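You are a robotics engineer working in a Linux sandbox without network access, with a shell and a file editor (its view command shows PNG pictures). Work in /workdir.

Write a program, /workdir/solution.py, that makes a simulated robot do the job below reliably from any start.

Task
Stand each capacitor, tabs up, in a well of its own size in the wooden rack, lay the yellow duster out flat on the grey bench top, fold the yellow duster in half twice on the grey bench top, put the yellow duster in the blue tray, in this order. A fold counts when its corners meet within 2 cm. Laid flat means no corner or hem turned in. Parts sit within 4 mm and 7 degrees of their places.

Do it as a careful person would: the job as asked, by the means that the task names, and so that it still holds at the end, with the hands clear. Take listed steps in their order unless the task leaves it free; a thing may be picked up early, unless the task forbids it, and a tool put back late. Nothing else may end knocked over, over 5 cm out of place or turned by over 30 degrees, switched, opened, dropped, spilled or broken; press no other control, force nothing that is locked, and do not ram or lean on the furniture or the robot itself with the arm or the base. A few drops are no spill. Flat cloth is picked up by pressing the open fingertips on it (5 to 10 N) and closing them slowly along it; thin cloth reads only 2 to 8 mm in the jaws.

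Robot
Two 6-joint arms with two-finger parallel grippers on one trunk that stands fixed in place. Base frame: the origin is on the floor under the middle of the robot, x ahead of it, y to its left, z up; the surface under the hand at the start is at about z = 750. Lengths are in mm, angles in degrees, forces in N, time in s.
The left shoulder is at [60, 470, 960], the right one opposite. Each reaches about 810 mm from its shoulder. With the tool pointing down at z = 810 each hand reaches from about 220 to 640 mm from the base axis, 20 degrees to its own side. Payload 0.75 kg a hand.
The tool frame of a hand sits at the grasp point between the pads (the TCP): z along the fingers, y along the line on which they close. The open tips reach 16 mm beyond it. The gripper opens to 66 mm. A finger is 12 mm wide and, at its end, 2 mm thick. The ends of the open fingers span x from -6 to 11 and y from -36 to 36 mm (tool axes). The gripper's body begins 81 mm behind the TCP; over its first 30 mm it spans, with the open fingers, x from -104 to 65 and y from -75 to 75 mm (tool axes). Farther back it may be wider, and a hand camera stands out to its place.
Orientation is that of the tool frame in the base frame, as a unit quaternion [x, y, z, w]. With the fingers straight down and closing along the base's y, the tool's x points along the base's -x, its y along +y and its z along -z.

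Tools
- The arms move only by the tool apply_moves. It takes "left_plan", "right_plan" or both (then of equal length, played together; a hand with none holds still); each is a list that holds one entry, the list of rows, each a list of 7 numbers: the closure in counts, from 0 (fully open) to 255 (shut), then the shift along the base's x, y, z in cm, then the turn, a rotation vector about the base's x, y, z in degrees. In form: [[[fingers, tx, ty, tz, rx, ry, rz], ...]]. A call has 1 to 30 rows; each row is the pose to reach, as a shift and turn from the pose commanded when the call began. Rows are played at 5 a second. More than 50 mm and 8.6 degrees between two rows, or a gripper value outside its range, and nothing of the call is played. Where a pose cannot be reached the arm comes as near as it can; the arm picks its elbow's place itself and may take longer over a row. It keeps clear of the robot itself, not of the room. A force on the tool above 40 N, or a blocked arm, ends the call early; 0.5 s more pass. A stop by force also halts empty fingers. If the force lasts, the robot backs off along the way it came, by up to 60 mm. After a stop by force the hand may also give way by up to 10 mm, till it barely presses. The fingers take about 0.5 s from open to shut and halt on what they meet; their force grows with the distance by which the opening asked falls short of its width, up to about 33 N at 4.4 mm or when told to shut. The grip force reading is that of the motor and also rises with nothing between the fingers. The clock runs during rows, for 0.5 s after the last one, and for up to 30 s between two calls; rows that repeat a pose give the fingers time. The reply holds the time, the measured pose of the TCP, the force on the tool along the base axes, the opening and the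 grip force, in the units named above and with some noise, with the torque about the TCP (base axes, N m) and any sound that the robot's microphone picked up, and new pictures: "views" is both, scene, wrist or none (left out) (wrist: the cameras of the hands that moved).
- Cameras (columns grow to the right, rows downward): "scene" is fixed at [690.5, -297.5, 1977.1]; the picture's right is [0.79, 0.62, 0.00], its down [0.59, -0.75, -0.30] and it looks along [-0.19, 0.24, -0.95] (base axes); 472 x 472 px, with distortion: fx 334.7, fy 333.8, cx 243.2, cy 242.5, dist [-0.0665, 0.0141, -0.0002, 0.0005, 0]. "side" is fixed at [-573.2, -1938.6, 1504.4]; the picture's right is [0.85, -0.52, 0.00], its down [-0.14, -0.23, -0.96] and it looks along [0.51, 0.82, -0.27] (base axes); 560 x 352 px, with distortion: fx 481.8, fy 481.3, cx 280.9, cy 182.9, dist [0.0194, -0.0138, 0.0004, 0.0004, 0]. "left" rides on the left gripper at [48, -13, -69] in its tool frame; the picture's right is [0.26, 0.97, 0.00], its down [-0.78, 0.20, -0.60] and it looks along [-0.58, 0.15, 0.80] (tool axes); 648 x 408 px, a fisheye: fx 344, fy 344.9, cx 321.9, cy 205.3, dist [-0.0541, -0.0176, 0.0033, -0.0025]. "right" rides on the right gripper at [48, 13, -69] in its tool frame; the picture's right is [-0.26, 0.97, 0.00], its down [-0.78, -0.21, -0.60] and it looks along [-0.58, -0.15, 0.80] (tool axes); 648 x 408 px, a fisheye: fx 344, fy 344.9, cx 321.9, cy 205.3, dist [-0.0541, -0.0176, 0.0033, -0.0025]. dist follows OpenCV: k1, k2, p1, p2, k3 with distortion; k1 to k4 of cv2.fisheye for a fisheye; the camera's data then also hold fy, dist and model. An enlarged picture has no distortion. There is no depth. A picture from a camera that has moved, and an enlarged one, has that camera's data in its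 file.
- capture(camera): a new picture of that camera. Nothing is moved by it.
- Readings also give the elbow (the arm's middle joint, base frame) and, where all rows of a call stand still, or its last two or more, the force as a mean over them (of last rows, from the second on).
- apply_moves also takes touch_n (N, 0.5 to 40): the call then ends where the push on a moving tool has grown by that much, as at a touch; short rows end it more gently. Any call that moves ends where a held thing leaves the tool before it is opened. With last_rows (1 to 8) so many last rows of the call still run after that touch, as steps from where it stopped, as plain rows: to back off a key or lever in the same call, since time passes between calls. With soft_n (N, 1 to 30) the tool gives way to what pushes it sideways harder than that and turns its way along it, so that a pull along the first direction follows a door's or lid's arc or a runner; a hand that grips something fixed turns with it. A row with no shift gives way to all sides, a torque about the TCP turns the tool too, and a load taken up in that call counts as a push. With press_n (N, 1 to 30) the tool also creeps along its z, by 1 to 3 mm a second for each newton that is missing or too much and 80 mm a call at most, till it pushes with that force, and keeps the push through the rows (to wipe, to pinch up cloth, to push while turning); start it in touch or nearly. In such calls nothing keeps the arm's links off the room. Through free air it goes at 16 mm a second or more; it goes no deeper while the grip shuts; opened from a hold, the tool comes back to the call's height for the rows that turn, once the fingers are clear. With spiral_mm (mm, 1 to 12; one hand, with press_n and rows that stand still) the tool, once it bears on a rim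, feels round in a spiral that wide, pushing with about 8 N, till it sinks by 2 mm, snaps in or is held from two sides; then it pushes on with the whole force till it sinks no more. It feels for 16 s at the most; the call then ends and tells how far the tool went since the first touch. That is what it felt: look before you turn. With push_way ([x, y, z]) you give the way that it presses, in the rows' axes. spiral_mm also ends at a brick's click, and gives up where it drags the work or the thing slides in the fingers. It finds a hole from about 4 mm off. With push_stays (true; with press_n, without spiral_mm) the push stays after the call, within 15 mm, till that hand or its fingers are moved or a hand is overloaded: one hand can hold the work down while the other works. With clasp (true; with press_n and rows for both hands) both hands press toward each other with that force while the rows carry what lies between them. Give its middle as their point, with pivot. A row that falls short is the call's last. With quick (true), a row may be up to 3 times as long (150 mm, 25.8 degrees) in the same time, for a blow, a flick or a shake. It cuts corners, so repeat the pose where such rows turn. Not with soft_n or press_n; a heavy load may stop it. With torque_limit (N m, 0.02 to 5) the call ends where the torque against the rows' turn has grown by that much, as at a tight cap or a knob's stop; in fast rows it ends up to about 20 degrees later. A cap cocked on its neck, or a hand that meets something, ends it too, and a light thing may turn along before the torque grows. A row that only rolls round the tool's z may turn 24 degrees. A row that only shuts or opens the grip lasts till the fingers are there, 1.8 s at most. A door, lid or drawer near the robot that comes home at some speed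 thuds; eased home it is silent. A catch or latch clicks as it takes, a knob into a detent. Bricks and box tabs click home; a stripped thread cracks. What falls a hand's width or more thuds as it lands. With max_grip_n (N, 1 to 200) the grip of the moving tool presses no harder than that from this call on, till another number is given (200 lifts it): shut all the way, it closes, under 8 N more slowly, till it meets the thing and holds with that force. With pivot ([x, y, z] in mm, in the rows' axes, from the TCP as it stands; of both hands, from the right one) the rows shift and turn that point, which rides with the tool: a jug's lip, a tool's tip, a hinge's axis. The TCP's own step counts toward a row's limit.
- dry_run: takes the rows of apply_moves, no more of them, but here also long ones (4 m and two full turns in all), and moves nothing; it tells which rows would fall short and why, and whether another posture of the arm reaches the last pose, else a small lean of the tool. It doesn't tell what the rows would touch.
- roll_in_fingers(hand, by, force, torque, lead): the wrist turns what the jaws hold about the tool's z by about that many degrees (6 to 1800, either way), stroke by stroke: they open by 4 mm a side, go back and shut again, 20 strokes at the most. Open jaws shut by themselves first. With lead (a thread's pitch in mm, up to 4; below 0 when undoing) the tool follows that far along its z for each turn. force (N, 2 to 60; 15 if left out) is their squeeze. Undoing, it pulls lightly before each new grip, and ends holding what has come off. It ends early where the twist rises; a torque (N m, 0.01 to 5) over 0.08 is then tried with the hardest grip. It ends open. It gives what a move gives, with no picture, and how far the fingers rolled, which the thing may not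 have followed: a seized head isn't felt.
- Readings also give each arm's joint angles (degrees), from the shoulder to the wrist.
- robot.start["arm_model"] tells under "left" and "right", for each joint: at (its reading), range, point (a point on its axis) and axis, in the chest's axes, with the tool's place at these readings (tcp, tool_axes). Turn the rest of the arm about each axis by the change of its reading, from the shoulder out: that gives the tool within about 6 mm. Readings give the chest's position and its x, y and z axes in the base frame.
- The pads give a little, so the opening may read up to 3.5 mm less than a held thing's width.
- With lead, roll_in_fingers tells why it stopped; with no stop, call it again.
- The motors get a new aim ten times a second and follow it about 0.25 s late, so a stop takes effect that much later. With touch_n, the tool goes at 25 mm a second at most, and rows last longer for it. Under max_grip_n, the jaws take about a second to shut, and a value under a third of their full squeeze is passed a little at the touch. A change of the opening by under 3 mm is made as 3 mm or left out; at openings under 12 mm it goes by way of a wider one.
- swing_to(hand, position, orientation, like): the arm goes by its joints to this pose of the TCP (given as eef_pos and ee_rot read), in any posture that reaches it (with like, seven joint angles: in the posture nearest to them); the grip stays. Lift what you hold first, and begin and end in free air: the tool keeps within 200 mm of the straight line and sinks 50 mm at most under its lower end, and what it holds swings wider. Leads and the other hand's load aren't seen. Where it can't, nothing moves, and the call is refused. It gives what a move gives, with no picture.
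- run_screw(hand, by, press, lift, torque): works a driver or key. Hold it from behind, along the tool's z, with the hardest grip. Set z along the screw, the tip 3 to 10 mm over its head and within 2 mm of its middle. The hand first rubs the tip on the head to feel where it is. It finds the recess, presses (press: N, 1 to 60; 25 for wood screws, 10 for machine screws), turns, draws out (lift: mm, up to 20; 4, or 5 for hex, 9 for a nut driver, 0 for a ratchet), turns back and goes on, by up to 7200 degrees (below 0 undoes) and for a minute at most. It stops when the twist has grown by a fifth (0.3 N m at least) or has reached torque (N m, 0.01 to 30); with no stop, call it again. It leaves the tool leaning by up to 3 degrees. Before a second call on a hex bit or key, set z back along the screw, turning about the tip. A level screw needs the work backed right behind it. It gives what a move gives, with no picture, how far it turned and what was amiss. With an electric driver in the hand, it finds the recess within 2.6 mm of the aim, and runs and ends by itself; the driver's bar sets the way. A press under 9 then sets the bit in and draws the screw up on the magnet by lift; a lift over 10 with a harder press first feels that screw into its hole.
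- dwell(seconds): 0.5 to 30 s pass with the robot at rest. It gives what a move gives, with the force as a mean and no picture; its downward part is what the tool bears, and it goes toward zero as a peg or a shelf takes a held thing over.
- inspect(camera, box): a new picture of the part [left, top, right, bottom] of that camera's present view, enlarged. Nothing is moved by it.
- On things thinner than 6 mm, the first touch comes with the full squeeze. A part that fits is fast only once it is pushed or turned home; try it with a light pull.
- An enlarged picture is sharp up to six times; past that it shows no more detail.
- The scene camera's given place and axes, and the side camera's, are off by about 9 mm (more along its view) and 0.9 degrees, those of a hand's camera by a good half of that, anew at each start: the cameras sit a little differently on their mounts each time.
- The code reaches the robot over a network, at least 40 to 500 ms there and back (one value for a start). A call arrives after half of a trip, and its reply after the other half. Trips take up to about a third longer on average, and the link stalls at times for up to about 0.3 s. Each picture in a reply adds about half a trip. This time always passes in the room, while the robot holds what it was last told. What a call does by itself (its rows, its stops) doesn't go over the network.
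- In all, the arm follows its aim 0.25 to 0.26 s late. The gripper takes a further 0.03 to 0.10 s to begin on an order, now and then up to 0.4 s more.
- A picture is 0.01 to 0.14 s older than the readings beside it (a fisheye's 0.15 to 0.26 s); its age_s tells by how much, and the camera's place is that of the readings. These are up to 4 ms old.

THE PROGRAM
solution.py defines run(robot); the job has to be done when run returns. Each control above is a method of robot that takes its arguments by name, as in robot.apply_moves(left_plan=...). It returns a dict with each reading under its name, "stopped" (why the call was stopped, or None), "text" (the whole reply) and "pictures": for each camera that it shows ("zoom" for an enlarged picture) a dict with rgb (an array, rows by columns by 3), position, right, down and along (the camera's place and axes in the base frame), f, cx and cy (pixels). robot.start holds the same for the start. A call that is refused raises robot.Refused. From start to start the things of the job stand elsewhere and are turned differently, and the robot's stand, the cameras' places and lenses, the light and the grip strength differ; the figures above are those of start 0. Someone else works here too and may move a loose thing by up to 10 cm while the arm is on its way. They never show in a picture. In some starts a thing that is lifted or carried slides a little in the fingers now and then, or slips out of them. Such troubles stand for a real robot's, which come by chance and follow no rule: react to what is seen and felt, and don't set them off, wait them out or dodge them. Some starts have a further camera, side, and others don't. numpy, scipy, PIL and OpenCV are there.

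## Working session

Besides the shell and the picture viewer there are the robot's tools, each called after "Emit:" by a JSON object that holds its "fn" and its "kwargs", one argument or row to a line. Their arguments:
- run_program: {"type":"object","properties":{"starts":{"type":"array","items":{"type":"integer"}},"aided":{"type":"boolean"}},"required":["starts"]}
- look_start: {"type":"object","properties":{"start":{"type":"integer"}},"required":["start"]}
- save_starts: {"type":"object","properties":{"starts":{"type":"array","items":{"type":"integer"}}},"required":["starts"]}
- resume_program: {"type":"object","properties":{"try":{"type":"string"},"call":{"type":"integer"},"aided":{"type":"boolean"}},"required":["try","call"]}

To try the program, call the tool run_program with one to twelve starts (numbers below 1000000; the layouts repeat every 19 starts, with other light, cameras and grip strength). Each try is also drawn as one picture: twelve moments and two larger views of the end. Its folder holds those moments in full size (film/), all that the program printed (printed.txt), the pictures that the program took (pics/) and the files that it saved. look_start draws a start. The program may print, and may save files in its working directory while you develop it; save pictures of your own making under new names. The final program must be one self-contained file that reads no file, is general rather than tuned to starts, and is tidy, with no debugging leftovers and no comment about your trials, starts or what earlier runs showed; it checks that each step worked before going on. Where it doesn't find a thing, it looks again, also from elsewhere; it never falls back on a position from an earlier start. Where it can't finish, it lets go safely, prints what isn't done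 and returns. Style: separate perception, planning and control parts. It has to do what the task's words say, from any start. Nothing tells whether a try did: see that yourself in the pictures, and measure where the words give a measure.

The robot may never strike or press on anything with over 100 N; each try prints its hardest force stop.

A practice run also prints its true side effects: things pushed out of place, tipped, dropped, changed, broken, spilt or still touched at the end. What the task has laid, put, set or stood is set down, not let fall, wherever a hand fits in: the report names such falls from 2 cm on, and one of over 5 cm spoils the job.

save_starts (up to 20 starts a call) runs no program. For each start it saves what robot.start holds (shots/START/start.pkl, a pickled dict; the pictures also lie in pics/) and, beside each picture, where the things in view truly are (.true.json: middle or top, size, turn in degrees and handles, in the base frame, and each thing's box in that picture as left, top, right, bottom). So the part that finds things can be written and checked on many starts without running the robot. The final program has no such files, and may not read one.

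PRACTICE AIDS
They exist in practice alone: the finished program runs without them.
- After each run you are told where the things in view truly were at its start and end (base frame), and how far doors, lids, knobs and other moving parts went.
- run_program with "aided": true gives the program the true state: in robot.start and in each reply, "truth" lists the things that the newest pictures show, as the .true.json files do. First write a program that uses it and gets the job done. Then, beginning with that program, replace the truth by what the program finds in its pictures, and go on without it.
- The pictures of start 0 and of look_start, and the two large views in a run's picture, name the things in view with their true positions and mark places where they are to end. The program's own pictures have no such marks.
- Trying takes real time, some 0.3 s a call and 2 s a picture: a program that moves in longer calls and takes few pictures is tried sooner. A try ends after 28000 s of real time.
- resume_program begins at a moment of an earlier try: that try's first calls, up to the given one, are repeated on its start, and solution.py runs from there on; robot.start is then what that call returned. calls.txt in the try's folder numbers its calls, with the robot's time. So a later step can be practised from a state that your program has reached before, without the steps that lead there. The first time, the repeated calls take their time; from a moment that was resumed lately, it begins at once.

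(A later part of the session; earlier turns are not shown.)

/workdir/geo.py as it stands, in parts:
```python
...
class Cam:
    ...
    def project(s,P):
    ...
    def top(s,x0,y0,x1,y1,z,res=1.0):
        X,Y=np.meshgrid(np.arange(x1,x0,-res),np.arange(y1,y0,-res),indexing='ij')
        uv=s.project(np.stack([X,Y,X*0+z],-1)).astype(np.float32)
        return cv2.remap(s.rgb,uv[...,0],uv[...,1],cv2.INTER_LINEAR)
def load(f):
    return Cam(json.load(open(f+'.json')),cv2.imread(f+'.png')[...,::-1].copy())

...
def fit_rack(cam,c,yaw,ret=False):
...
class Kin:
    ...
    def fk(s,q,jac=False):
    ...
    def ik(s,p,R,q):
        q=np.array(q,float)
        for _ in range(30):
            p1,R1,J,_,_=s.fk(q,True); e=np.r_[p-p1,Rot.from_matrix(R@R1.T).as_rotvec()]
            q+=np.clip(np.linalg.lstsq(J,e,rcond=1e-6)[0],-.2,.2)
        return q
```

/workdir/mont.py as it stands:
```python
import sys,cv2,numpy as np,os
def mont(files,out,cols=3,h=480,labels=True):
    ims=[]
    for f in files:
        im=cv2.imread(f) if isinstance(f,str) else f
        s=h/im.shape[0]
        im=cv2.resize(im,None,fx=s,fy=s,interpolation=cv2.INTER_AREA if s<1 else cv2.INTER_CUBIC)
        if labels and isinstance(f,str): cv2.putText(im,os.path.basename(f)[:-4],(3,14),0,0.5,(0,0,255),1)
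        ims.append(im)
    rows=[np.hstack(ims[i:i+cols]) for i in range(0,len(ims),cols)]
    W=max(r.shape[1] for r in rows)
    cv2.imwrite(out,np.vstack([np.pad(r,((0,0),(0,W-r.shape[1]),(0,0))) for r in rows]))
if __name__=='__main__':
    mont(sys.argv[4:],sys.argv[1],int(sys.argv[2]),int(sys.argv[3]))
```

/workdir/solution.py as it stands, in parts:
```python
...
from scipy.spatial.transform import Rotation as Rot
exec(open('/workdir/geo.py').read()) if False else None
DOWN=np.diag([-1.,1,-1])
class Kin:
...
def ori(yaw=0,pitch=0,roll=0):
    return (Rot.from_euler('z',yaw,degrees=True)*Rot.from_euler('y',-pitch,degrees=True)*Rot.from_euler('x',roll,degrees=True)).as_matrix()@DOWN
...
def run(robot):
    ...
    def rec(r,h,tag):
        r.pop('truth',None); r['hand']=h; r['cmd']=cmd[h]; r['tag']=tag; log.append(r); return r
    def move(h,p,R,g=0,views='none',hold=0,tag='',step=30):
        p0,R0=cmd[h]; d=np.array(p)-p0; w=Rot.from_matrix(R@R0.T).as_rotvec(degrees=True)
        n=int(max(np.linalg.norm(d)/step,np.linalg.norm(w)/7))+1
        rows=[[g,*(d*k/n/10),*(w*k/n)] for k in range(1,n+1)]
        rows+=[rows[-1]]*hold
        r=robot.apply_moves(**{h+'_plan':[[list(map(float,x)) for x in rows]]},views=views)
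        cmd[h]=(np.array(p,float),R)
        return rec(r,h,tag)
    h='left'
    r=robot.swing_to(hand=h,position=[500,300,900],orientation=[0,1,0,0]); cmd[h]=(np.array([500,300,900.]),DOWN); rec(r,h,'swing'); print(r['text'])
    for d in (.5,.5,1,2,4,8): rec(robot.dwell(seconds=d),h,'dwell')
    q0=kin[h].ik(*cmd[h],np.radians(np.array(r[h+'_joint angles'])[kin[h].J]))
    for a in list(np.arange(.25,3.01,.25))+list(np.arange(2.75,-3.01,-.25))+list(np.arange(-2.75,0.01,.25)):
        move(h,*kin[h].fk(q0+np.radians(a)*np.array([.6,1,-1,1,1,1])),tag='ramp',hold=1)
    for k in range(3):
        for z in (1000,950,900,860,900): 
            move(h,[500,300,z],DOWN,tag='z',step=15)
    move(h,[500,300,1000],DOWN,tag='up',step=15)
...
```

```bash
cd /workdir && python3 -c "import matplotlib; print(matplotlib.__version__)"; cat > an4.py <<'EOF'
from geo import *
import pickle,sys
from mont import mont
np.set_printoptions(precision=2,suppress=True,linewidth=200,sign=' ')
st,log=pickle.load(open('runs/004_start0/log.pkl','rb'))
kin=Kin(st['arm_model']['left'],st['chest position'])
ims=[];q0=None
for i,r in enumerate(log):
    if r['tag'] in('finger','zoom'):
        p=list(r['pictures'].values())[0]; ims.append(p['rgb'][...,::-1].copy()); print(r['hand'],r.get(r['hand']+'_gripper_width'),end='; '); continue
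    if r['hand']!='left': continue
    q=np.radians(np.array(r['left_joint angles'])[kin.J])
    q=kin.ik(np.array(r['left_eef_pos']),Rot.from_quat(r['left_ee_rot']).as_matrix(),q);qc=kin.ik(*r['cmd'],q)
    if q0 is None:q0=qc
    if r['tag']=='ramp' and i%2: continue
    print(r['tag'],r['t'],np.degrees(qc-q0)[1:2],'q',np.degrees(q-q0),'dq',np.degrees(q-qc),r['left_eef_pos']-r['cmd'][0],r['left_wrist_force'])
mont([ims[i] for i in(0,2,4,5,6,7,9,11,12,13)],'v/a.png',5,280)
EOF
python3 an4.py
```

```text
swing 1.8 [ 0.] q [ 0.12  0.12  1.09  0.14  0.09 -0.05] dq [ 0.12  0.12  1.09  0.14  0.09 -0.05] [-6.3  0.9 -6.3] [-12.7, 4.4, -1.0]
dwell 3.3 [ 0.] q [ 0.11  0.26  0.87  0.05 -0.05 -0.02] dq [ 0.11  0.26  0.87  0.05 -0.05 -0.02] [-4.8  0.7 -6.4] [-12.4, 5.2, 0.6]
dwell 4.7 [ 0.] q [ 0.1   0.33  0.73  0.05  0.02 -0.03] dq [ 0.1   0.33  0.73  0.05  0.02 -0.03] [-4.4  0.6 -6.3] [-11.2, 3.4, 0.2]
dwell 6.6 [ 0.] q [ 0.09  0.36  0.62  0.17  0.06 -0.08] dq [ 0.09  0.36  0.62  0.17  0.06 -0.08] [-4.1  0.2 -6. ] [-9.6, 3.1, 0.9]
dwell 9.6 [ 0.] q [ 0.07  0.44  0.47  0.17  0.14 -0.1 ] dq [ 0.07  0.44  0.47  0.17  0.14 -0.1 ] [-3.6  0.2 -5.9] [-8.9, 2.4, 0.6]
dwell 14.6 [-0.] q [ 0.02  0.48  0.42  0.12  0.04 -0.14] dq [ 0.02  0.48  0.42  0.12  0.04 -0.14] [-2.9  0.5 -6. ] [-5.1, 2.3, 1.3]
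dwell 23.7 [ 0.] q [-0.01  0.59  0.33  0.12  0.01 -0.05] dq [-0.01  0.59  0.33  0.12  0.01 -0.05] [-2.4  0.6 -6.5] [-3.4, 1.4, 0.8]
ramp 26.8 [ 0.5] q [ 0.23  0.85  0.13  0.2   0.43  0.5 ] dq [-0.07  0.35  0.63 -0.3  -0.07  0.  ] [-2.63  2.76 -5.95] [-13.7, 4.9, -1.9]
ramp 29.6 [ 1.] q [ 0.42  1.34 -0.3   0.92  0.83  0.57] dq [-0.18  0.34  0.7  -0.08 -0.17 -0.43] [-2.61  2.92 -6.22] [-13.0, 5.5, -0.6]
ramp 32.5 [ 1.5] q [ 0.85  1.8  -0.69  1.17  1.28  1.49] dq [-0.05  0.3   0.81 -0.33 -0.22 -0.01] [-3.05  2.88 -6.39] [-9.4, 4.8, 0.2]
ramp 35.2 [ 2.] q [ 1.15  2.36 -1.27  1.7   1.84  2.08] dq [-0.05  0.36  0.73 -0.3  -0.16  0.08] [-2.95  2.74 -6.48] [-13.6, 6.4, -2.2]
ramp 38.2 [ 2.5] q [ 1.54  2.78 -1.83  2.13  2.31  2.34] dq [ 0.04  0.28  0.67 -0.37 -0.19 -0.16] [-2.61  2.09 -5.58] [-11.7, 5.3, -0.4]
ramp 41.0 [ 3.] q [ 1.7   3.24 -2.21  3.04  2.72  2.9 ] dq [-0.1   0.24  0.79  0.04 -0.28 -0.1 ] [-2.93  2.03 -5.79] [-15.5, 5.5, -1.2]
ramp 43.8 [ 2.5] q [ 1.73  3.58 -2.55  2.59  2.65  2.5 ] dq [ 0.23  1.08 -0.05  0.09  0.15  0.  ] [-2.41 -1.41 -8.68] [7.7, -4.4, 3.7]
ramp 46.6 [ 2.] q [ 1.37  3.39 -2.09  2.37  2.24  2.2 ] dq [ 0.17  1.39 -0.09  0.37  0.24  0.2 ] [ -2.95  -1.66 -10.88] [8.4, -4.5, 1.6]
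ramp 49.5 [ 1.5] q [ 1.02  3.41 -1.62  1.81  1.72  1.68] dq [ 0.12  1.91 -0.12  0.31  0.22  0.18] [ -3.15  -0.92 -15.09] [7.7, -4.1, -1.2]
ramp 52.4 [ 1.] q [ 0.77  3.33 -1.15  1.09  1.24  1.43] dq [ 0.17  2.33 -0.15  0.09  0.24  0.43] [ -3.41  -0.48 -18.42] [15.5, -6.2, -2.1]
ramp 55.4 [ 0.5] q [ 0.36  3.11 -0.62  0.92  0.62  0.5 ] dq [ 0.06  2.61 -0.12  0.42  0.12 -0.  ] [ -3.53  -0.64 -20.85] [12.6, -6.1, -2.6]
ramp 58.2 [-0.] q [ 0.17  2.65 -0.3   0.06  0.33  0.04] dq [ 0.17  2.65 -0.3   0.06  0.33  0.04] [ -3.2  -0.5 -20.3] [7.7, -3.8, -4.1]
ramp 61.1 [-0.5] q [-0.23  2.09  0.36 -0.29 -0.26 -0.24] dq [ 0.07  2.59 -0.14  0.21  0.24  0.26] [ -3.43  -0.06 -20.56] [7.9, -4.4, -4.1]
ramp 63.9 [-1.] q [-0.47  1.61  0.84 -0.91 -0.79 -0.83] dq [ 0.13  2.61 -0.16  0.09  0.21  0.17] [ -3.22  -0.23 -20.62] [7.3, -3.8, -4.1]
ramp 66.7 [-1.5] q [-0.85  0.88  1.57 -1.29 -1.39 -1.3 ] dq [ 0.05  2.38  0.07  0.21  0.11  0.2 ] [ -3.57   0.21 -19.8 ] [16.6, -6.8, -1.0]
ramp 69.8 [-2.] q [-1.22  0.42  1.95 -1.9  -1.87 -1.89] dq [-0.02  2.42 -0.05  0.1   0.13  0.11] [ -2.78   0.84 -19.59] [16.8, -6.8, -1.5]
ramp 72.6 [-2.5] q [-1.39 -0.12  2.61 -2.54 -2.27 -2.5 ] dq [ 0.11  2.38  0.11 -0.04  0.23 -0.  ] [ -3.94   0.58 -19.98] [16.3, -5.9, -0.5]
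ramp 75.4 [-3.] q [-1.74 -0.63  2.98 -3.02 -2.73 -2.78] dq [ 0.06  2.37 -0.02 -0.02  0.27  0.22] [ -3.26   0.72 -19.29] [13.3, -5.7, -2.0]
ramp 78.2 [-2.5] q [-1.64 -0.66  2.95 -2.74 -2.64 -2.67] dq [-0.14  1.84  0.45 -0.24 -0.14 -0.17] [ -3.04   3.08 -17.28] [5.5, -1.4, -2.8]
ramp 81.0 [-2.] q [-1.3  -0.75  2.91 -2.15 -2.31 -2.22] dq [-0.1   1.25  0.91 -0.15 -0.31 -0.22] [ -4.38   2.94 -14.69] [-3.8, 2.4, -2.8]
ramp 83.8 [-1.5] q [-1.09 -0.69  2.37 -1.8  -1.93 -1.58] dq [-0.19  0.81  0.87 -0.3  -0.43 -0.08] [ -2.87   3.71 -10.9 ] [-8.4, 4.0, -1.8]
ramp 86.6 [-1.] q [-0.84 -0.6   1.78 -0.82 -1.26 -1.13] dq [-0.24  0.4   0.78  0.18 -0.26 -0.13] [-2.92  2.57 -7.12] [-13.9, 5.1, -0.7]
ramp 89.5 [-0.5] q [-0.42 -0.23  1.34 -0.76 -0.72 -0.84] dq [-0.12  0.27  0.84 -0.26 -0.22 -0.34] [-3.03  3.14 -6.36] [-13.3, 5.6, -1.5]
ramp 92.3 [ 0.] q [-0.09  0.31  0.92 -0.15 -0.33 -0.38] dq [-0.09  0.31  0.92 -0.15 -0.33 -0.38] [-3.4  2.6 -7.1] [-14.2, 6.5, -1.0]
z 94.7 [-3.96] q [ -0.05  -1.49 -12.36  -0.09  16.83  -0.27] dq [-0.05  2.48  0.76 -0.09 -0.26 -0.28] [ -0.5   1.  -24.3] [-0.3, 1.2, -7.3]
z 96.6 [-2.68] q [-0.09 -1.49 -5.91 -0.02  8.63 -0.43] dq [-0.09  1.2  -0.38 -0.02  0.42 -0.43] [ 0.3  0.8 -7.9] [5.3, -3.0, 3.7]
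z 98.5 [-0.] q [-0.03  0.35 -0.24 -0.17  0.44 -0.32] dq [-0.03  0.35 -0.24 -0.17  0.44 -0.32] [-0.3  1.  -1.7] [3.5, -0.9, 6.3]
z 100.1 [ 3.02] q [-0.03  3.6   2.63 -0.17 -5.67 -0.31] dq [-0.03  0.58 -0.5  -0.17  0.47 -0.3 ] [ 0.5  0.7 -2.4] [2.8, -0.4, 4.7]
z 101.7 [ 0.] q [ 0.01  2.55  0.62 -0.21 -0.16 -0.26] dq [ 0.01  2.55  0.62 -0.21 -0.16 -0.26] [ -5.4   2.7 -23.9] [-1.4, 1.4, -6.5]
z 104.1 [-3.96] q [  0.08  -1.76 -12.02  -0.19  16.8   -0.13] dq [ 0.08  2.21  1.09 -0.19 -0.29 -0.14] [ -2.    0.8 -23.8] [-1.0, 0.6, -6.9]
z 105.9 [-2.68] q [ 0.01 -1.79 -5.65 -0.06  8.57 -0.2 ] dq [ 0.01  0.89 -0.13 -0.06  0.36 -0.2 ] [-0.8  0.4 -6.7] [6.4, -3.5, 4.6]
z 107.7 [ 0.] q [ 0.04  0.11  0.02 -0.17  0.42 -0.13] dq [ 0.04  0.11  0.02 -0.17  0.42 -0.13] [-1.5  0.8 -1. ] [3.3, -1.2, 5.2]
z 109.3 [ 3.02] q [ 0.05  3.37  2.76 -0.17 -5.59 -0.11] dq [ 0.05  0.35 -0.36 -0.17  0.56 -0.11] [-0.4  0.3 -1.2] [2.9, -1.0, 4.3]
z 111.0 [ 0.] q [ 0.05  2.56  0.62 -0.09 -0.21 -0.15] dq [ 0.05  2.56  0.62 -0.09 -0.21 -0.15] [ -5.5   2.  -24. ] [-1.5, 0.8, -7.2]
z 113.4 [-3.96] q [  0.04  -1.57 -12.13  -0.08  16.68  -0.18] dq [ 0.04  2.39  0.99 -0.08 -0.4  -0.18] [ -1.2   0.4 -24.8] [-1.7, 0.8, -6.2]
z 115.2 [-2.68] q [ 0.01 -1.67 -5.67 -0.06  8.47 -0.21] dq [ 0.01  1.01 -0.15 -0.06  0.26 -0.21] [-0.4  0.3 -7.6] [7.4, -2.8, 3.3]
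z 117.1 [ 0.] q [ 0.03  0.17  0.3  -0.1  -0.07 -0.16] dq [ 0.03  0.17  0.3  -0.1  -0.07 -0.16] [-1.4  0.6 -2.9] [3.5, -1.2, 5.6]
z 118.8 [ 3.02] q [ 0.04  3.33  3.02 -0.05 -5.83 -0.17] dq [ 0.04  0.31 -0.11 -0.05  0.31 -0.16] [-1.   0.2 -2. ] [3.4, -2.1, 4.4]
z 120.3 [ 0.] q [ 0.03  2.48  0.85 -0.09 -0.35 -0.17] dq [ 0.03  2.48  0.85 -0.09 -0.35 -0.17] [ -6.    2.4 -24.4] [-2.3, 0.4, -7.3]
up 122.7 [-3.96] q [  0.    -1.4  -12.51   0.02  16.84  -0.22] dq [ 0.    2.57  0.61  0.02 -0.24 -0.23] [ -0.3   0.  -24.3] [-1.1, -0.2, -7.4]
dwell 124.2 [-3.96] q [  0.08  -1.44 -12.83  -0.12  17.14  -0.14] dq [ 0.08  2.53  0.29 -0.12  0.06 -0.14] [ -0.1  -0.2 -22.3] [-0.3, 0.2, -6.8]
dwell 125.7 [-3.96] q [  0.07  -1.41 -13.    -0.12  17.27  -0.15] dq [ 0.07  2.56  0.12 -0.12  0.19 -0.15] [  0.1  -0.2 -21.7] [0.6, -1.1, -6.5]
dwell 127.8 [-3.96] q [  0.06  -1.5  -13.02  -0.06  17.24  -0.16] dq [ 0.06  2.46  0.1  -0.06  0.16 -0.16] [  0.2  -0.4 -20.8] [3.2, -1.1, -4.6]
dwell 130.8 [-3.96] q [  0.09  -1.61 -13.03  -0.14  17.16  -0.12] dq [ 0.09  2.35  0.09 -0.14  0.07 -0.13] [  0.5  -0.5 -19.8] [1.7, -1.2, -4.7]
dwell 135.8 [-3.96] q [  0.07  -1.7  -13.14  -0.07  17.21  -0.15] dq [ 0.07  2.26 -0.03 -0.07  0.13 -0.16] [  0.7  -0.6 -18.5] [4.4, -1.5, -3.7]
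dwell 144.8 [-3.96] q [  0.06  -1.93 -13.13  -0.05  17.17  -0.16] dq [ 0.06  2.03 -0.01 -0.05  0.08 -0.17] [  0.7  -0.6 -16.7] [5.6, -1.4, -0.9]
f 151.3 [ 38.31] q [ 11.04  38.06 -69.14  -0.09  32.47 -75.24] dq [-0.46 -0.25  2.61 -0.04 -0.96  3.26] [-3.8  8.2 -7.3] [-10.0, 5.5, 1.6]
left 66.0; left 48.8; left 33.0; left 15.8; left 0.0;  164.2 [ 26.71] q [ 11.17  33.82 -60.69  -0.05  28.03 -75.75] dq [-0.33  7.1  -0.67 -0.02  6.2   2.59] [-3.7  6.4 -6.7] [-0.2, -0.2, 1.9]
left None;  167.0 [ 26.9] q [ 11.16  37.63 -68.26  -0.05  31.78 -75.77] dq [-0.35 10.73 -7.85 -0.    9.76  2.7 ] [-3.9  6.7 -7.5] [0.1, 0.8, 2.3]
left None; right 66.0; right 48.8; right 33.0; right 15.8; right 0.0; right None; right None; Traceback (most recent call last):
  File "<string>", line 1, in <module>
    import matplotlib; print(matplotlib.__version__)
    ^^^^^^^^^^^^^^^^^
ModuleNotFoundError: No module named 'matplotlib'
```

View /workdir/v/a.png

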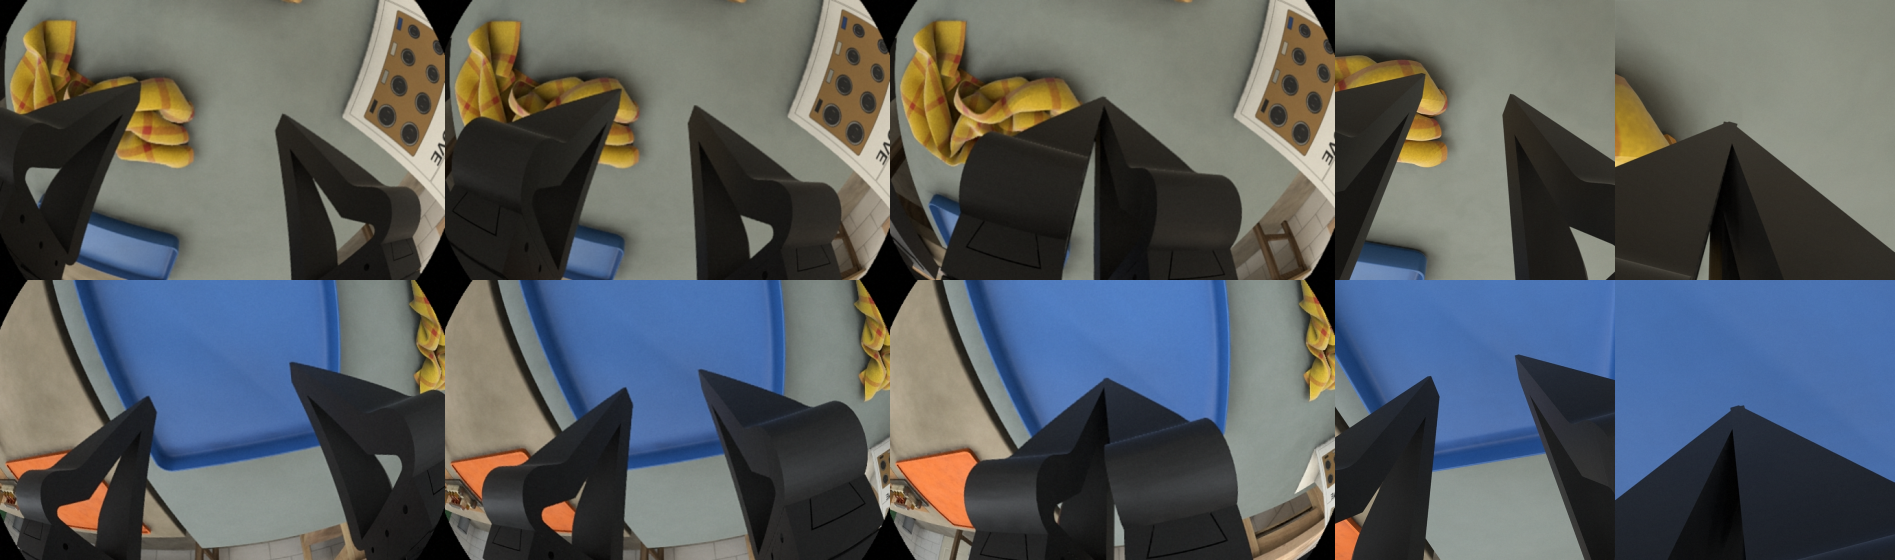

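```bash
cd /workdir
cat > an5.py <<'EOF'
from geo import *
import pickle
from mont import mont
def wall(cam,Y):
    Z,X=np.meshgrid(np.arange(1300,300,-3.),np.arange(-300,1300,3.),indexing='ij')
    uv=cam.project(np.stack([X,X*0+Y,Z],-1)).astype(np.float32)
    return cv2.remap(cam.rgb,uv[...,0],uv[...,1],cv2.INTER_LINEAR)
S={i:pickle.load(open(f'shots/{i}/start.pkl','rb')) for i in (0,7,9,12,14,4)}
def feat(im):
    g=im.astype(np.float32).mean(2);m=(cv2.erode((cv2.GaussianBlur(g,(0,0),3)>135).astype(np.uint8),np.ones((15,15)))>0)
    return (g-cv2.GaussianBlur(g,(0,0),5))*m
for Y in range(630,760,10):
    F=[feat(wall(Cam(S[i]['pictures']['scene']),Y)) for i in S]+[feat(wall(Cam(S[i]['pictures']['side']),Y)) for i in (0,)]
    F=[cv2.GaussianBlur(f,(0,0),2) for f in F]
    print(Y,[round(float((F[a]*F[b]).sum()/np.sqrt((F[a]**2).sum()*(F[b]**2).sum())),2) for a,b in((0,2),(0,3),(1,4),(1,5),(2,3),(0,6),(1,6),(2,6))])
c=Cam(S[0]['pictures']['scene'])
mont([c.top(-600,300,1400,1000,0,3)[...,::-1].copy(),Cam(S[7]['pictures']['scene']).top(-600,300,1400,1000,0,3)[...,::-1].copy(),Cam(S[4]['pictures']['scene']).top(-600,300,1400,1000,0,3)[...,::-1].copy(),Cam(S[10]['pictures']['scene']).top(-600,300,1400,1000,0,3)[...,::-1].copy()],'v/a.png',4,667)
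EOF
python3 an5.py
```

```text
630 [-0.0, 0.12, 0.03, 0.0, 0.06, 0.01, -0.07, 0.03]
640 [-0.0, 0.15, 0.02, -0.02, 0.08, 0.0, -0.03, 0.04]
650 [-0.01, 0.17, 0.01, -0.04, 0.07, 0.02, -0.0, 0.04]
660 [-0.02, 0.18, 0.01, -0.02, 0.05, 0.03, 0.01, 0.01]
670 [-0.04, 0.16, -0.0, 0.04, 0.01, 0.01, 0.01, -0.05]
680 [-0.06, 0.13, -0.0, 0.1, -0.02, -0.02, 0.01, -0.03]
690 [-0.07, 0.08, -0.01, 0.06, -0.04, -0.04, 0.01, 0.03]
700 [-0.08, 0.02, -0.04, -0.03, -0.04, -0.03, 0.01, -0.0]
710 [-0.08, -0.02, -0.09, -0.1, -0.03, -0.01, 0.0, -0.03]
720 [-0.06, -0.05, -0.15, -0.09, -0.02, 0.0, -0.0, -0.01]
730 [-0.03, -0.08, -0.11, -0.08, -0.01, 0.01, -0.0, 0.0]
740 [0.01, -0.08, 0.03, -0.06, 0.0, 0.0, -0.0, 0.0]
750 [0.04, -0.08, 0.19, -0.05, 0.01, 0.0, -0.0, -0.0]Traceback (most recent call last):
  File "/workdir/an5.py", line 17, in <module>
    mont([c.top(-600,300,1400,1000,0,3)[...,::-1].copy(),Cam(S[7]['pictures']['scene']).top(-600,300,1400,1000,0,3)[...,::-1].copy(),Cam(S[4]['pictures']['scene']).top(-600,300,1400,1000,0,3)[...,::-1].copy(),Cam(S[10]['pictures']['scene']).top(-600,300,1400,1000,0,3)[...,::-1].copy()],'v/a.png',4,667)
                                                                                                                                                                                                                     ~^^^^
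KeyError: 10
```

View /workdir/v/a.png

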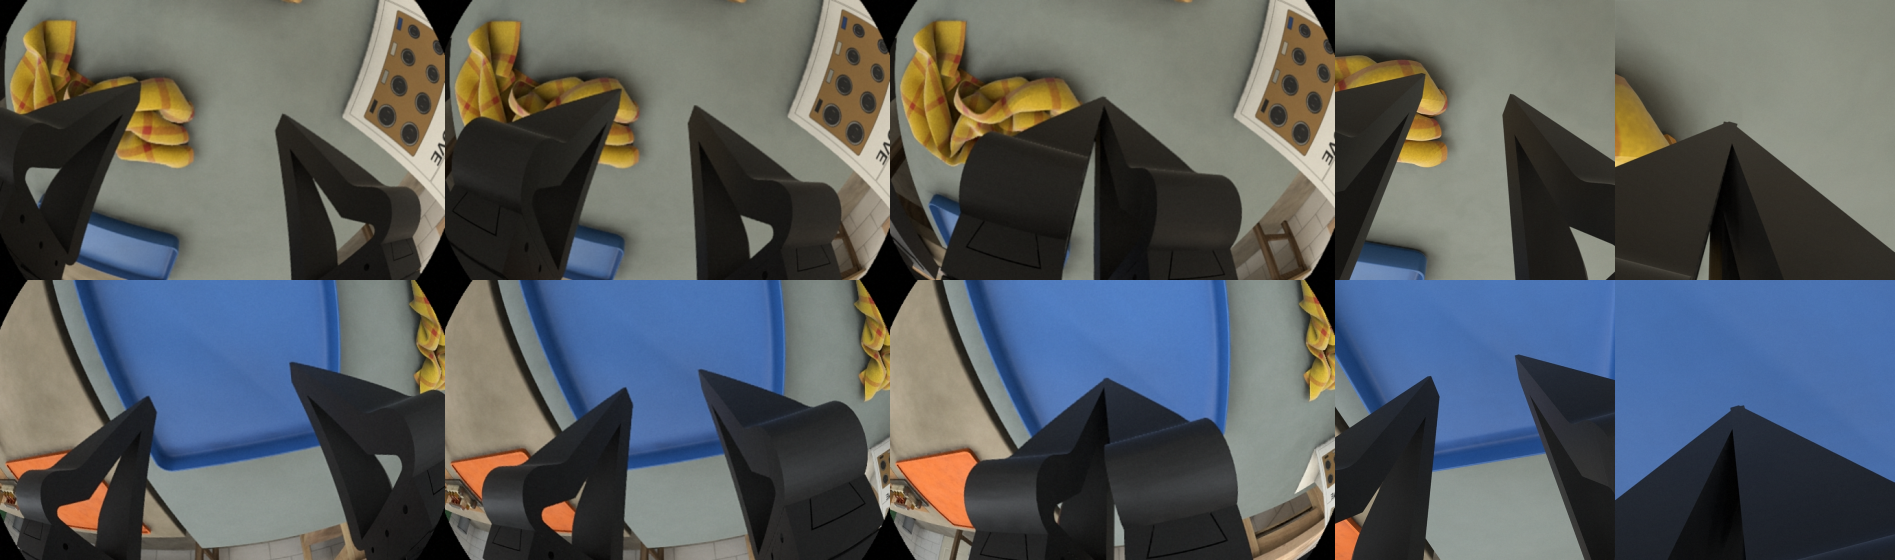

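```bash
cd /workdir && sed -i 's/range(630,760,10)/range(740,900,10)/; s/(0,7,9,12,14,4)}/(0,7,9,12,14,4,10)}/; s/for i in S\]/for i in list(S)[:6]]/' an5.py && python3 an5.py
```

```text
740 [0.01, -0.08, 0.03, -0.06, 0.0, 0.0, -0.0, 0.0]
750 [0.04, -0.08, 0.19, -0.05, 0.01, 0.0, -0.0, -0.0]
760 [0.08, -0.07, 0.23, -0.03, 0.02, 0.0, -0.0, -0.0]
770 [0.09, -0.07, 0.11, -0.03, 0.02, 0.0, -0.0, -0.0]
780 [0.09, -0.07, -0.04, -0.03, 0.02, 0.01, 0.0, 0.0]
790 [0.06, -0.05, -0.13, 0.01, 0.01, 0.01, 0.0, 0.0]
800 [0.02, -0.04, -0.12, 0.03, 0.0, 0.0, 0.0, 0.0]
810 [-0.03, -0.03, -0.07, 0.04, -0.0, 0.0, -0.0, 0.0]
820 [-0.06, -0.01, -0.01, 0.04, -0.01, -0.0, -0.0, 0.0]
830 [-0.07, -0.0, 0.03, 0.04, -0.02, -0.0, -0.0, 0.0]
840 [-0.07, 0.02, 0.05, 0.05, -0.02, -0.0, -0.0, -0.0]
850 [-0.06, 0.02, 0.06, 0.05, -0.03, -0.0, -0.0, 0.0]
860 [-0.04, 0.01, 0.07, 0.05, -0.03, -0.0, 0.0, 0.0]
870 [-0.02, 0.01, 0.07, 0.05, -0.03, 0.0, -0.0, -0.0]
880 [-0.0, 0.01, 0.07, 0.03, -0.03, 0.0, -0.0, -0.0]
890 [0.01, 0.01, 0.06, 0.01, -0.03, 0.0, -0.0, -0.0]
```

View /workdir/v/a.png

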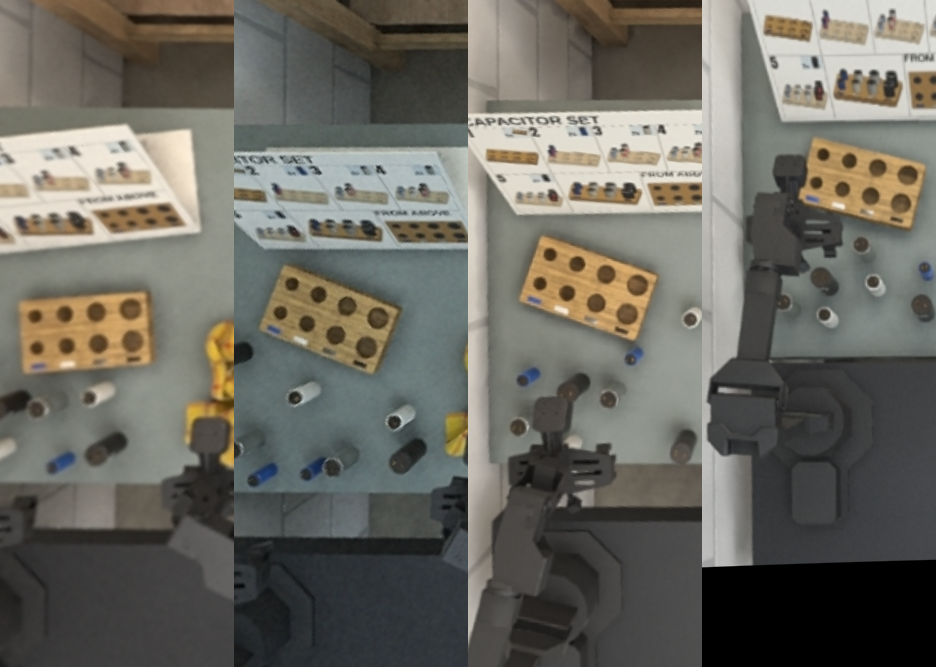

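```bash
cd /workdir && cat > an5.py <<'EOF'
from geo import *
import pickle
from mont import mont
def wall(cam,Y):
    Z,X=np.meshgrid(np.arange(1000,600,-2.),np.arange(150,800,2.),indexing='ij')
    uv=cam.project(np.stack([X,X*0+Y,Z],-1)).astype(np.float32)
    return cv2.remap(cam.rgb,uv[...,0],uv[...,1],cv2.INTER_LINEAR)
st,log=pickle.load(open('runs/003_start0/log.pkl','rb'))
C=[]
Rr=Rot.from_euler('z',-85,degrees=True).as_matrix();tr=np.array([533,343,778.])
for i in (1,2,3,8,10,11,12,17,19,22,23,25,27):
    r=log[i];cam=Cam(r['pictures']['left']);f=fit_rack(cam,(533,343),-85)
    D=Rr@f['R'].T; cam.p=D@(cam.p-f['t'])+tr;cam.R=D@cam.R;C.append(cam)
def feat(im):
    g=im.astype(np.float32).mean(2);m=(cv2.erode((cv2.GaussianBlur(im[...,0].astype(np.float32),(0,0),1)>128).astype(np.uint8),np.ones((15,15)))>0)
    return (cv2.GaussianBlur(g,(0,0),1)-cv2.GaussianBlur(g,(0,0),4))*m
for Y in range(635,720,5):
    F=np.array([feat(wall(c,Y)) for c in C]);print(Y,round(float(((F.sum(0)**2).sum()-(F**2).sum())/(F**2).sum()),2),end='; ')
EOF
python3 an5.py
```

```text
635 0.76; 640 0.88; 645 1.18; 650 1.71; 655 1.66; 660 1.09; 665 0.79; 670 0.66; 675 0.53; 680 0.41; 685 0.29; 690 0.21; 695 0.17; 700 0.15; 705 0.12; 710 0.09; 715 0.07; 
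```

```bash
cd /workdir
cat > an4.py <<'EOF'
from geo import *
import pickle,sys
np.set_printoptions(precision=3,suppress=True,linewidth=200,sign=' ')
st,log=pickle.load(open('runs/004_start0/log.pkl','rb'))
kin=Kin(st['arm_model']['left'],st['chest position'])
E=[];T=[];N=[]
for i,r in enumerate(log):
    if r['tag']=='f':break
    qr=np.radians(np.array(r['left_joint angles'])[kin.J])
    q=kin.ik(np.array(r['left_eef_pos']),Rot.from_quat(r['left_ee_rot']).as_matrix(),qr);qc=kin.ik(*r['cmd'],q)
    J=kin.fk(q,True)[2]; W=np.r_[np.array(r['left_wrist_force'])/1000,r['left_wrist_torque']]
    E.append(np.degrees(qr-qc));T.append(J.T@W);N.append(np.degrees(q-qr))
E=np.array(E);T=np.array(T);print('q noise',np.std(N,0),np.mean(N,0))
for j in range(6):
    a=np.polyfit(T[:,j],E[:,j],1);print(j,a,np.std(E[:,j]-np.polyval(a,T[:,j])),E[:,j].std(),T[:,j].std())
print(np.c_[E[:,1],T[:,1],E[:,2],T[:,2],E[:,4],T[:,4]][5:60:4])
EOF
python3 an4.py
python3 - <<'EOF'
s=open('/workdir/solution.py').read()
i=s.index("    h='left'\n")
s=s[:i]+'''    def proj(c,p):
        d=np.array(p)-c['position']; x,y,z=d@c['right'],d@c['down'],d@c['along']
        return c['cx']+c['f']*x/z, c['cy']+c['f']*y/z
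    def swing(h,p,R):
        r=robot.swing_to(hand=h,position=list(map(float,p)),orientation=list(Rot.from_matrix(R).as_quat()),like=last[h]); cmd[h]=(np.array(p,float),R); last[h]=r[h+'_joint angles']; return rec(r,h,'swing')
    last={h:robot.start[h+'_joint angles'] for h in cmd}
    sd=robot.start['pictures']['side']
    for yaw in (-39,51):
        swing('right',[500,-350,1100],ori(yaw))
        u,v=proj(sd,[500,-350,1200]); rec(robot.inspect(camera='side',box=[int(u-47),int(v-47),int(u+47),int(v+47)]),'right','shape')
    move('right',*cmd['right'],g=255,hold=3)
    rec(robot.inspect(camera='side',box=[int(u-47),int(v-47),int(u+47),int(v+47)]),'right','shape')
    swing('right',[500,0,900],ori(60,30))
    swing('left',[380,340,900],ori(0,10))
    move('left',*cmd['left'],hold=5,views='wrist')
    rec(robot.inspect(camera='left',box=[130,0,530,300]),'left','caps')
    swing('left',[330,380,880],ori(0,20))
    move('left',*cmd['left'],hold=5,views='wrist')
    rec(robot.inspect(camera='left',box=[170,0,470,300]),'left','caps')
    # touch test
    h='right'
    swing(h,[450,-70,800],ori(40,0)); 
    def show(r): print(r['t'],r[h+'_eef_pos'],r[h+'_wrist_force'],r['stopped'])
    r=move(h,[450,-70,790],ori(40,0),g=200,hold=2); show(r)
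    r=robot.apply_moves(right_plan=[[[200,0,0,-.5*k,0,0,0] for k in range(1,12)]],touch_n=3); print(r['text']); rec(r,h,'touch')
    show(rec(robot.dwell(seconds=1),h,'dwell'))
    r=robot.apply_moves(right_plan=[[[200,0,0,0,0,0,0]]*3]); show(r)
    r=robot.apply_moves(right_plan=[[[200,0,0,0,0,0,0]]*10],press_n=7); print(r['text']); rec(r,h,'press')
    r=robot.apply_moves(right_plan=[[[200,0,0,k,0,0,0] for k in range(1,6)]]); show(r); rec(r,h,'up')
    r=robot.apply_moves(right_plan=[[[200,0,0,-k,0,0,0] for k in range(1,4)]]); show(r); rec(r,h,'down')
    show(swing(h,r[h+'_eef_pos'],ori(40,0)))
    pickle.dump((robot.start,log),open('log.pkl','wb'))
'''
s=s.replace("exec(open('/workdir/geo.py').read()) if False else None","import os; print(os.getcwd(), os.path.exists('/workdir/geo.py'))")
open('/workdir/solution.py','w').write(s)
EOF
```

```text
q noise [ 0.038  0.044  0.074  0.06   0.069  0.054] [-0.008  0.058 -0.083 -0.008  0.019 -0.004]
0 [ 0.176  0.004] 0.09748904175140197 0.11100663500255699 0.30117464014261913
1 [ 0.169  1.223] 0.9404577258415562 0.9738103610190876 1.497847586577577
2 [ 0.115  0.378] 0.2296717446774829 0.448422561136263 3.3609782021985355
3 [ 0.663 -0.014] 0.1224146773840984 0.16993558618698082 0.17774111814968832
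4 [-0.076 -0.   ] 0.21103664465234032 0.2641254763675261 2.0852159359731264
5 [ 2.022 -0.066] 0.14185262086742306 0.16234091639211212 0.03903532749735066
[[ 0.37  -0.172  0.556  1.409  0.037  1.188]
 [ 0.12   0.783  0.906  3.349 -0.413  2.205]
 [ 0.12   0.69   1.106  3.307 -0.513  2.192]
 [ 0.22   1.6    0.806  5.125 -0.113  2.982]
 [ 1.12  -1.212  0.106 -2.996  0.187 -1.525]
 [ 2.12  -1.372 -0.294 -4.31   0.487 -2.491]
 [ 2.52  -0.369 -0.094 -4.837  0.087 -3.267]
 [ 2.32   0.906  0.106 -2.661 -0.113 -2.477]
 [ 2.52  -0.007 -0.194 -4.118  0.387 -2.95 ]
 [ 2.22  -0.023  0.106 -4.446  0.287 -3.059]
 [ 1.52   2.042  0.806  2.664 -0.213  0.848]
 [ 0.52   0.752  0.806  3.281 -0.213  2.133]
 [ 0.12   0.356  1.106  3.047 -0.413  2.112]
 [ 0.27  -2.907 -0.144 -2.563  0.337 -0.42 ]]
```

Emit:
{"fn": "run_program", "kwargs": {
  "starts": [0],
  "aided": true
}}

```text
start 0: the program ran to its end; ended at 38 s after 22 calls; force stops 0; side effects: none; picture: runs/005_start0/film.png
truly, at the start (base frame, mm): wooden capacitor rack middle [533.0, 343.0, 764.0], turned -85.0 degrees; blue capacitor middle [297.0, 382.0, 782.0], turned -116.0 degrees; blue capacitor middle [471.0, 536.0, 782.0], turned -70.0 degrees; white capacitor middle [423.0, 314.0, 785.0], turned -107.0 degrees; white capacitor middle [318.0, 495.0, 785.0], turned -59.0 degrees; silver capacitor middle [326.0, 596.0, 789.0], turned -101.0 degrees; silver capacitor middle [404.0, 402.0, 789.0], turned -102.0 degrees; black capacitor middle [403.0, 473.0, 793.0], turned -70.0 degrees; black capacitor middle [328.0, 293.0, 793.0], turned -62.0 degrees; yellow duster middle [431.0, 66.0, 768.0], its own corners [[517.0, 90.0, 751.0], [569.0, 37.0, 763.0], [298.0, 75.0, 752.0], [399.0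, 164.0, 751.0]], 26% lying open; grey bench top top [600.0, 115.0, 750.0], turned 90.0 degrees; duster tray top [450.0, -250.0, 754.0], turned -90.0 degrees; blue tray middle [450.0, -250.0, 765.0], turned -90.0 degrees
truly, at the end (base frame, mm): wooden capacitor rack middle [533.0, 343.0, 764.0], turned -85.0 degrees; blue capacitor middle [297.0, 382.0, 782.0], turned -116.0 degrees; blue capacitor middle [471.0, 536.0, 782.0], turned -70.0 degrees; white capacitor middle [423.0, 314.0, 785.0], turned -107.0 degrees; white capacitor middle [318.0, 495.0, 785.0], turned -59.0 degrees; silver capacitor middle [326.0, 596.0, 789.0], turned -101.0 degrees; silver capacitor middle [404.0, 402.0, 789.0], turned -102.0 degrees; black capacitor middle [403.0, 473.0, 793.0], turned -70.0 degrees; black capacitor middle [328.0, 293.0, 793.0], turned -62.0 degrees; yellow duster middle [431.0, 66.0, 768.0], its own corners [[517.0, 90.0, 751.0], [569.0, 37.0, 763.0], [298.0, 75.0, 752.0], [399.0, 164.0, 751.0]], 26% lying open; grey bench top top [600.0, 115.0, 750.0], turned 90.0 degrees; duster tray top [450.0, -250.0, 754.0], turned -90.0 degrees; blue tray middle [450.0, -250.0, 765.0], turned -90.0 degrees
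/workdir/runs/005_start0 True
24.2 [447.0, -74.5, 782.2] [-12.2, -13.6, 3.9] None
t: 25.8
left_eef_pos: [327.5, 380.6, 874.1]
left_ee_rot: [0.0, 0.987, 0.004, 0.163]
left_wrist_force: [1.0, 1.9, -1.8]
left_wrist_torque: [-0.24, -0.24, -0.03]
left_gripper_width: 66.0
left_gripper_force: 0.0
left_joint angles: [24.2, -11.0, 0.0, 143.5, -15.5, 31.4, 36.2]
left_elbow: [61.1, 469.1, 1266.0]
right_eef_pos: [447.0, -74.8, 772.8]
right_ee_rot: [-0.342, 0.94, -0.006, -0.013]
right_wrist_force: [2.1, 1.9, -2.7]
right_wrist_torque: [0.35, -0.23, 0.01]
right_gripper_width: 13.9
right_gripper_force: 0.0
right_joint angles: [45.6, 55.0, 0.0, 56.6, 0.0, 70.0, 5.6]
right_elbow: [256.0, -269.9, 1082.9]
right joints allow a turn about the tool's z of: [170.0, -180.0]
chest position: [-0.2, -0.0, 960.1]
chest axes: [[1.0, 0.0, 0.0], [0.0, 1.0, 0.0], [0.0, 0.0, 1.0]]
stopped in row 4 (right hand): the force on the tool changed by as much as was asked; the commanded pose now lies on the row's line, as far along as the tool got
27.9 [446.7, -74.9, 772.8] [10.3, 8.5, -3.8] None
29.6 [446.5, -75.0, 772.9] [8.1, 8.2, -2.3] None
t: 32.6
left_eef_pos: [327.1, 380.6, 874.2]
left_ee_rot: [0.001, 0.987, 0.005, 0.163]
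left_wrist_force: [0.4, 1.2, -1.1]
left_mean force: [1.0, 1.11, -1.27]
left_wrist_torque: [-0.16, -0.11, 0.0]
left_gripper_width: 66.0
left_gripper_force: 0.0
left_joint angles: [24.2, -11.0, 0.0, 143.5, -15.6, 31.4, 36.2]
left_elbow: [61.1, 469.1, 1266.0]
right_eef_pos: [448.1, -73.1, 766.5]
right_ee_rot: [-0.342, 0.94, -0.003, -0.007]
right_wrist_force: [-9.4, -10.0, 15.3]
right_mean force: [-0.99, -1.71, 5.14]
right_wrist_torque: [-0.3, 0.54, 0.01]
right_gripper_width: 13.9
right_gripper_force: 0.1
right_joint angles: [45.6, 55.5, 0.0, 56.9, 0.0, 68.5, 5.6]
right_elbow: [257.1, -269.1, 1081.1]
right joints allow a turn about the tool's z of: [170.0, -180.0]
chest position: [-0.5, -0.1, 960.1]
chest axes: [[1.0, 0.0, 0.0003], [0.0, 1.0, 0.0001], [-0.0003, -0.0001, 1.0]]
34.6 [442.2, -79.2, 781.3] [-0.6, -0.3, -7.7] None
36.3 [448.4, -72.7, 780.7] [-1.9, -2.0, 3.4] None
37.6 [446.5, -74.9, 773.9] [6.5, 6.3, 3.6] None
```

```bash
cd /workdir && cat > an4.py <<'EOF'
from geo import *
import pickle,sys
from mont import mont
st,log=pickle.load(open('runs/005_start0/log.pkl','rb'))
ims=[]
last=None
for r in log:
    if 'right_eef_pos' in r: last=r
    if r['tag']=='shape':
        c=Cam(r['pictures']['zoom']);p=np.array(last['right_eef_pos']);R=Rot.from_quat(last['right_ee_rot']).as_matrix()
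        ax=R[:,0] if not ims else R[:,1]
        Z,U=np.meshgrid(np.arange(-300,40,.5),np.arange(-150,150,.5),indexing='ij')
        uv=c.project(p+U[...,None]*ax+Z[...,None]*R[:,2]).astype(np.float32)
        im=cv2.remap(c.rgb,uv[...,0],uv[...,1],cv2.INTER_CUBIC)[...,::-1].copy()
        im=(255*(im/255.)**.6).astype(np.uint8)
        for k in range(0,700,100): im[k:k+1]=(0,255,0); im[:,k:k+1]=(0,255,0)
        ims.append(im)
mont(ims,'v/a.png',3,600)
mont([r['pictures']['zoom']['rgb'][...,::-1].copy() for r in log if r['tag']=='caps'],'v/b.png',2,800)
EOF
python3 an4.py
```

```text
(no output)
```

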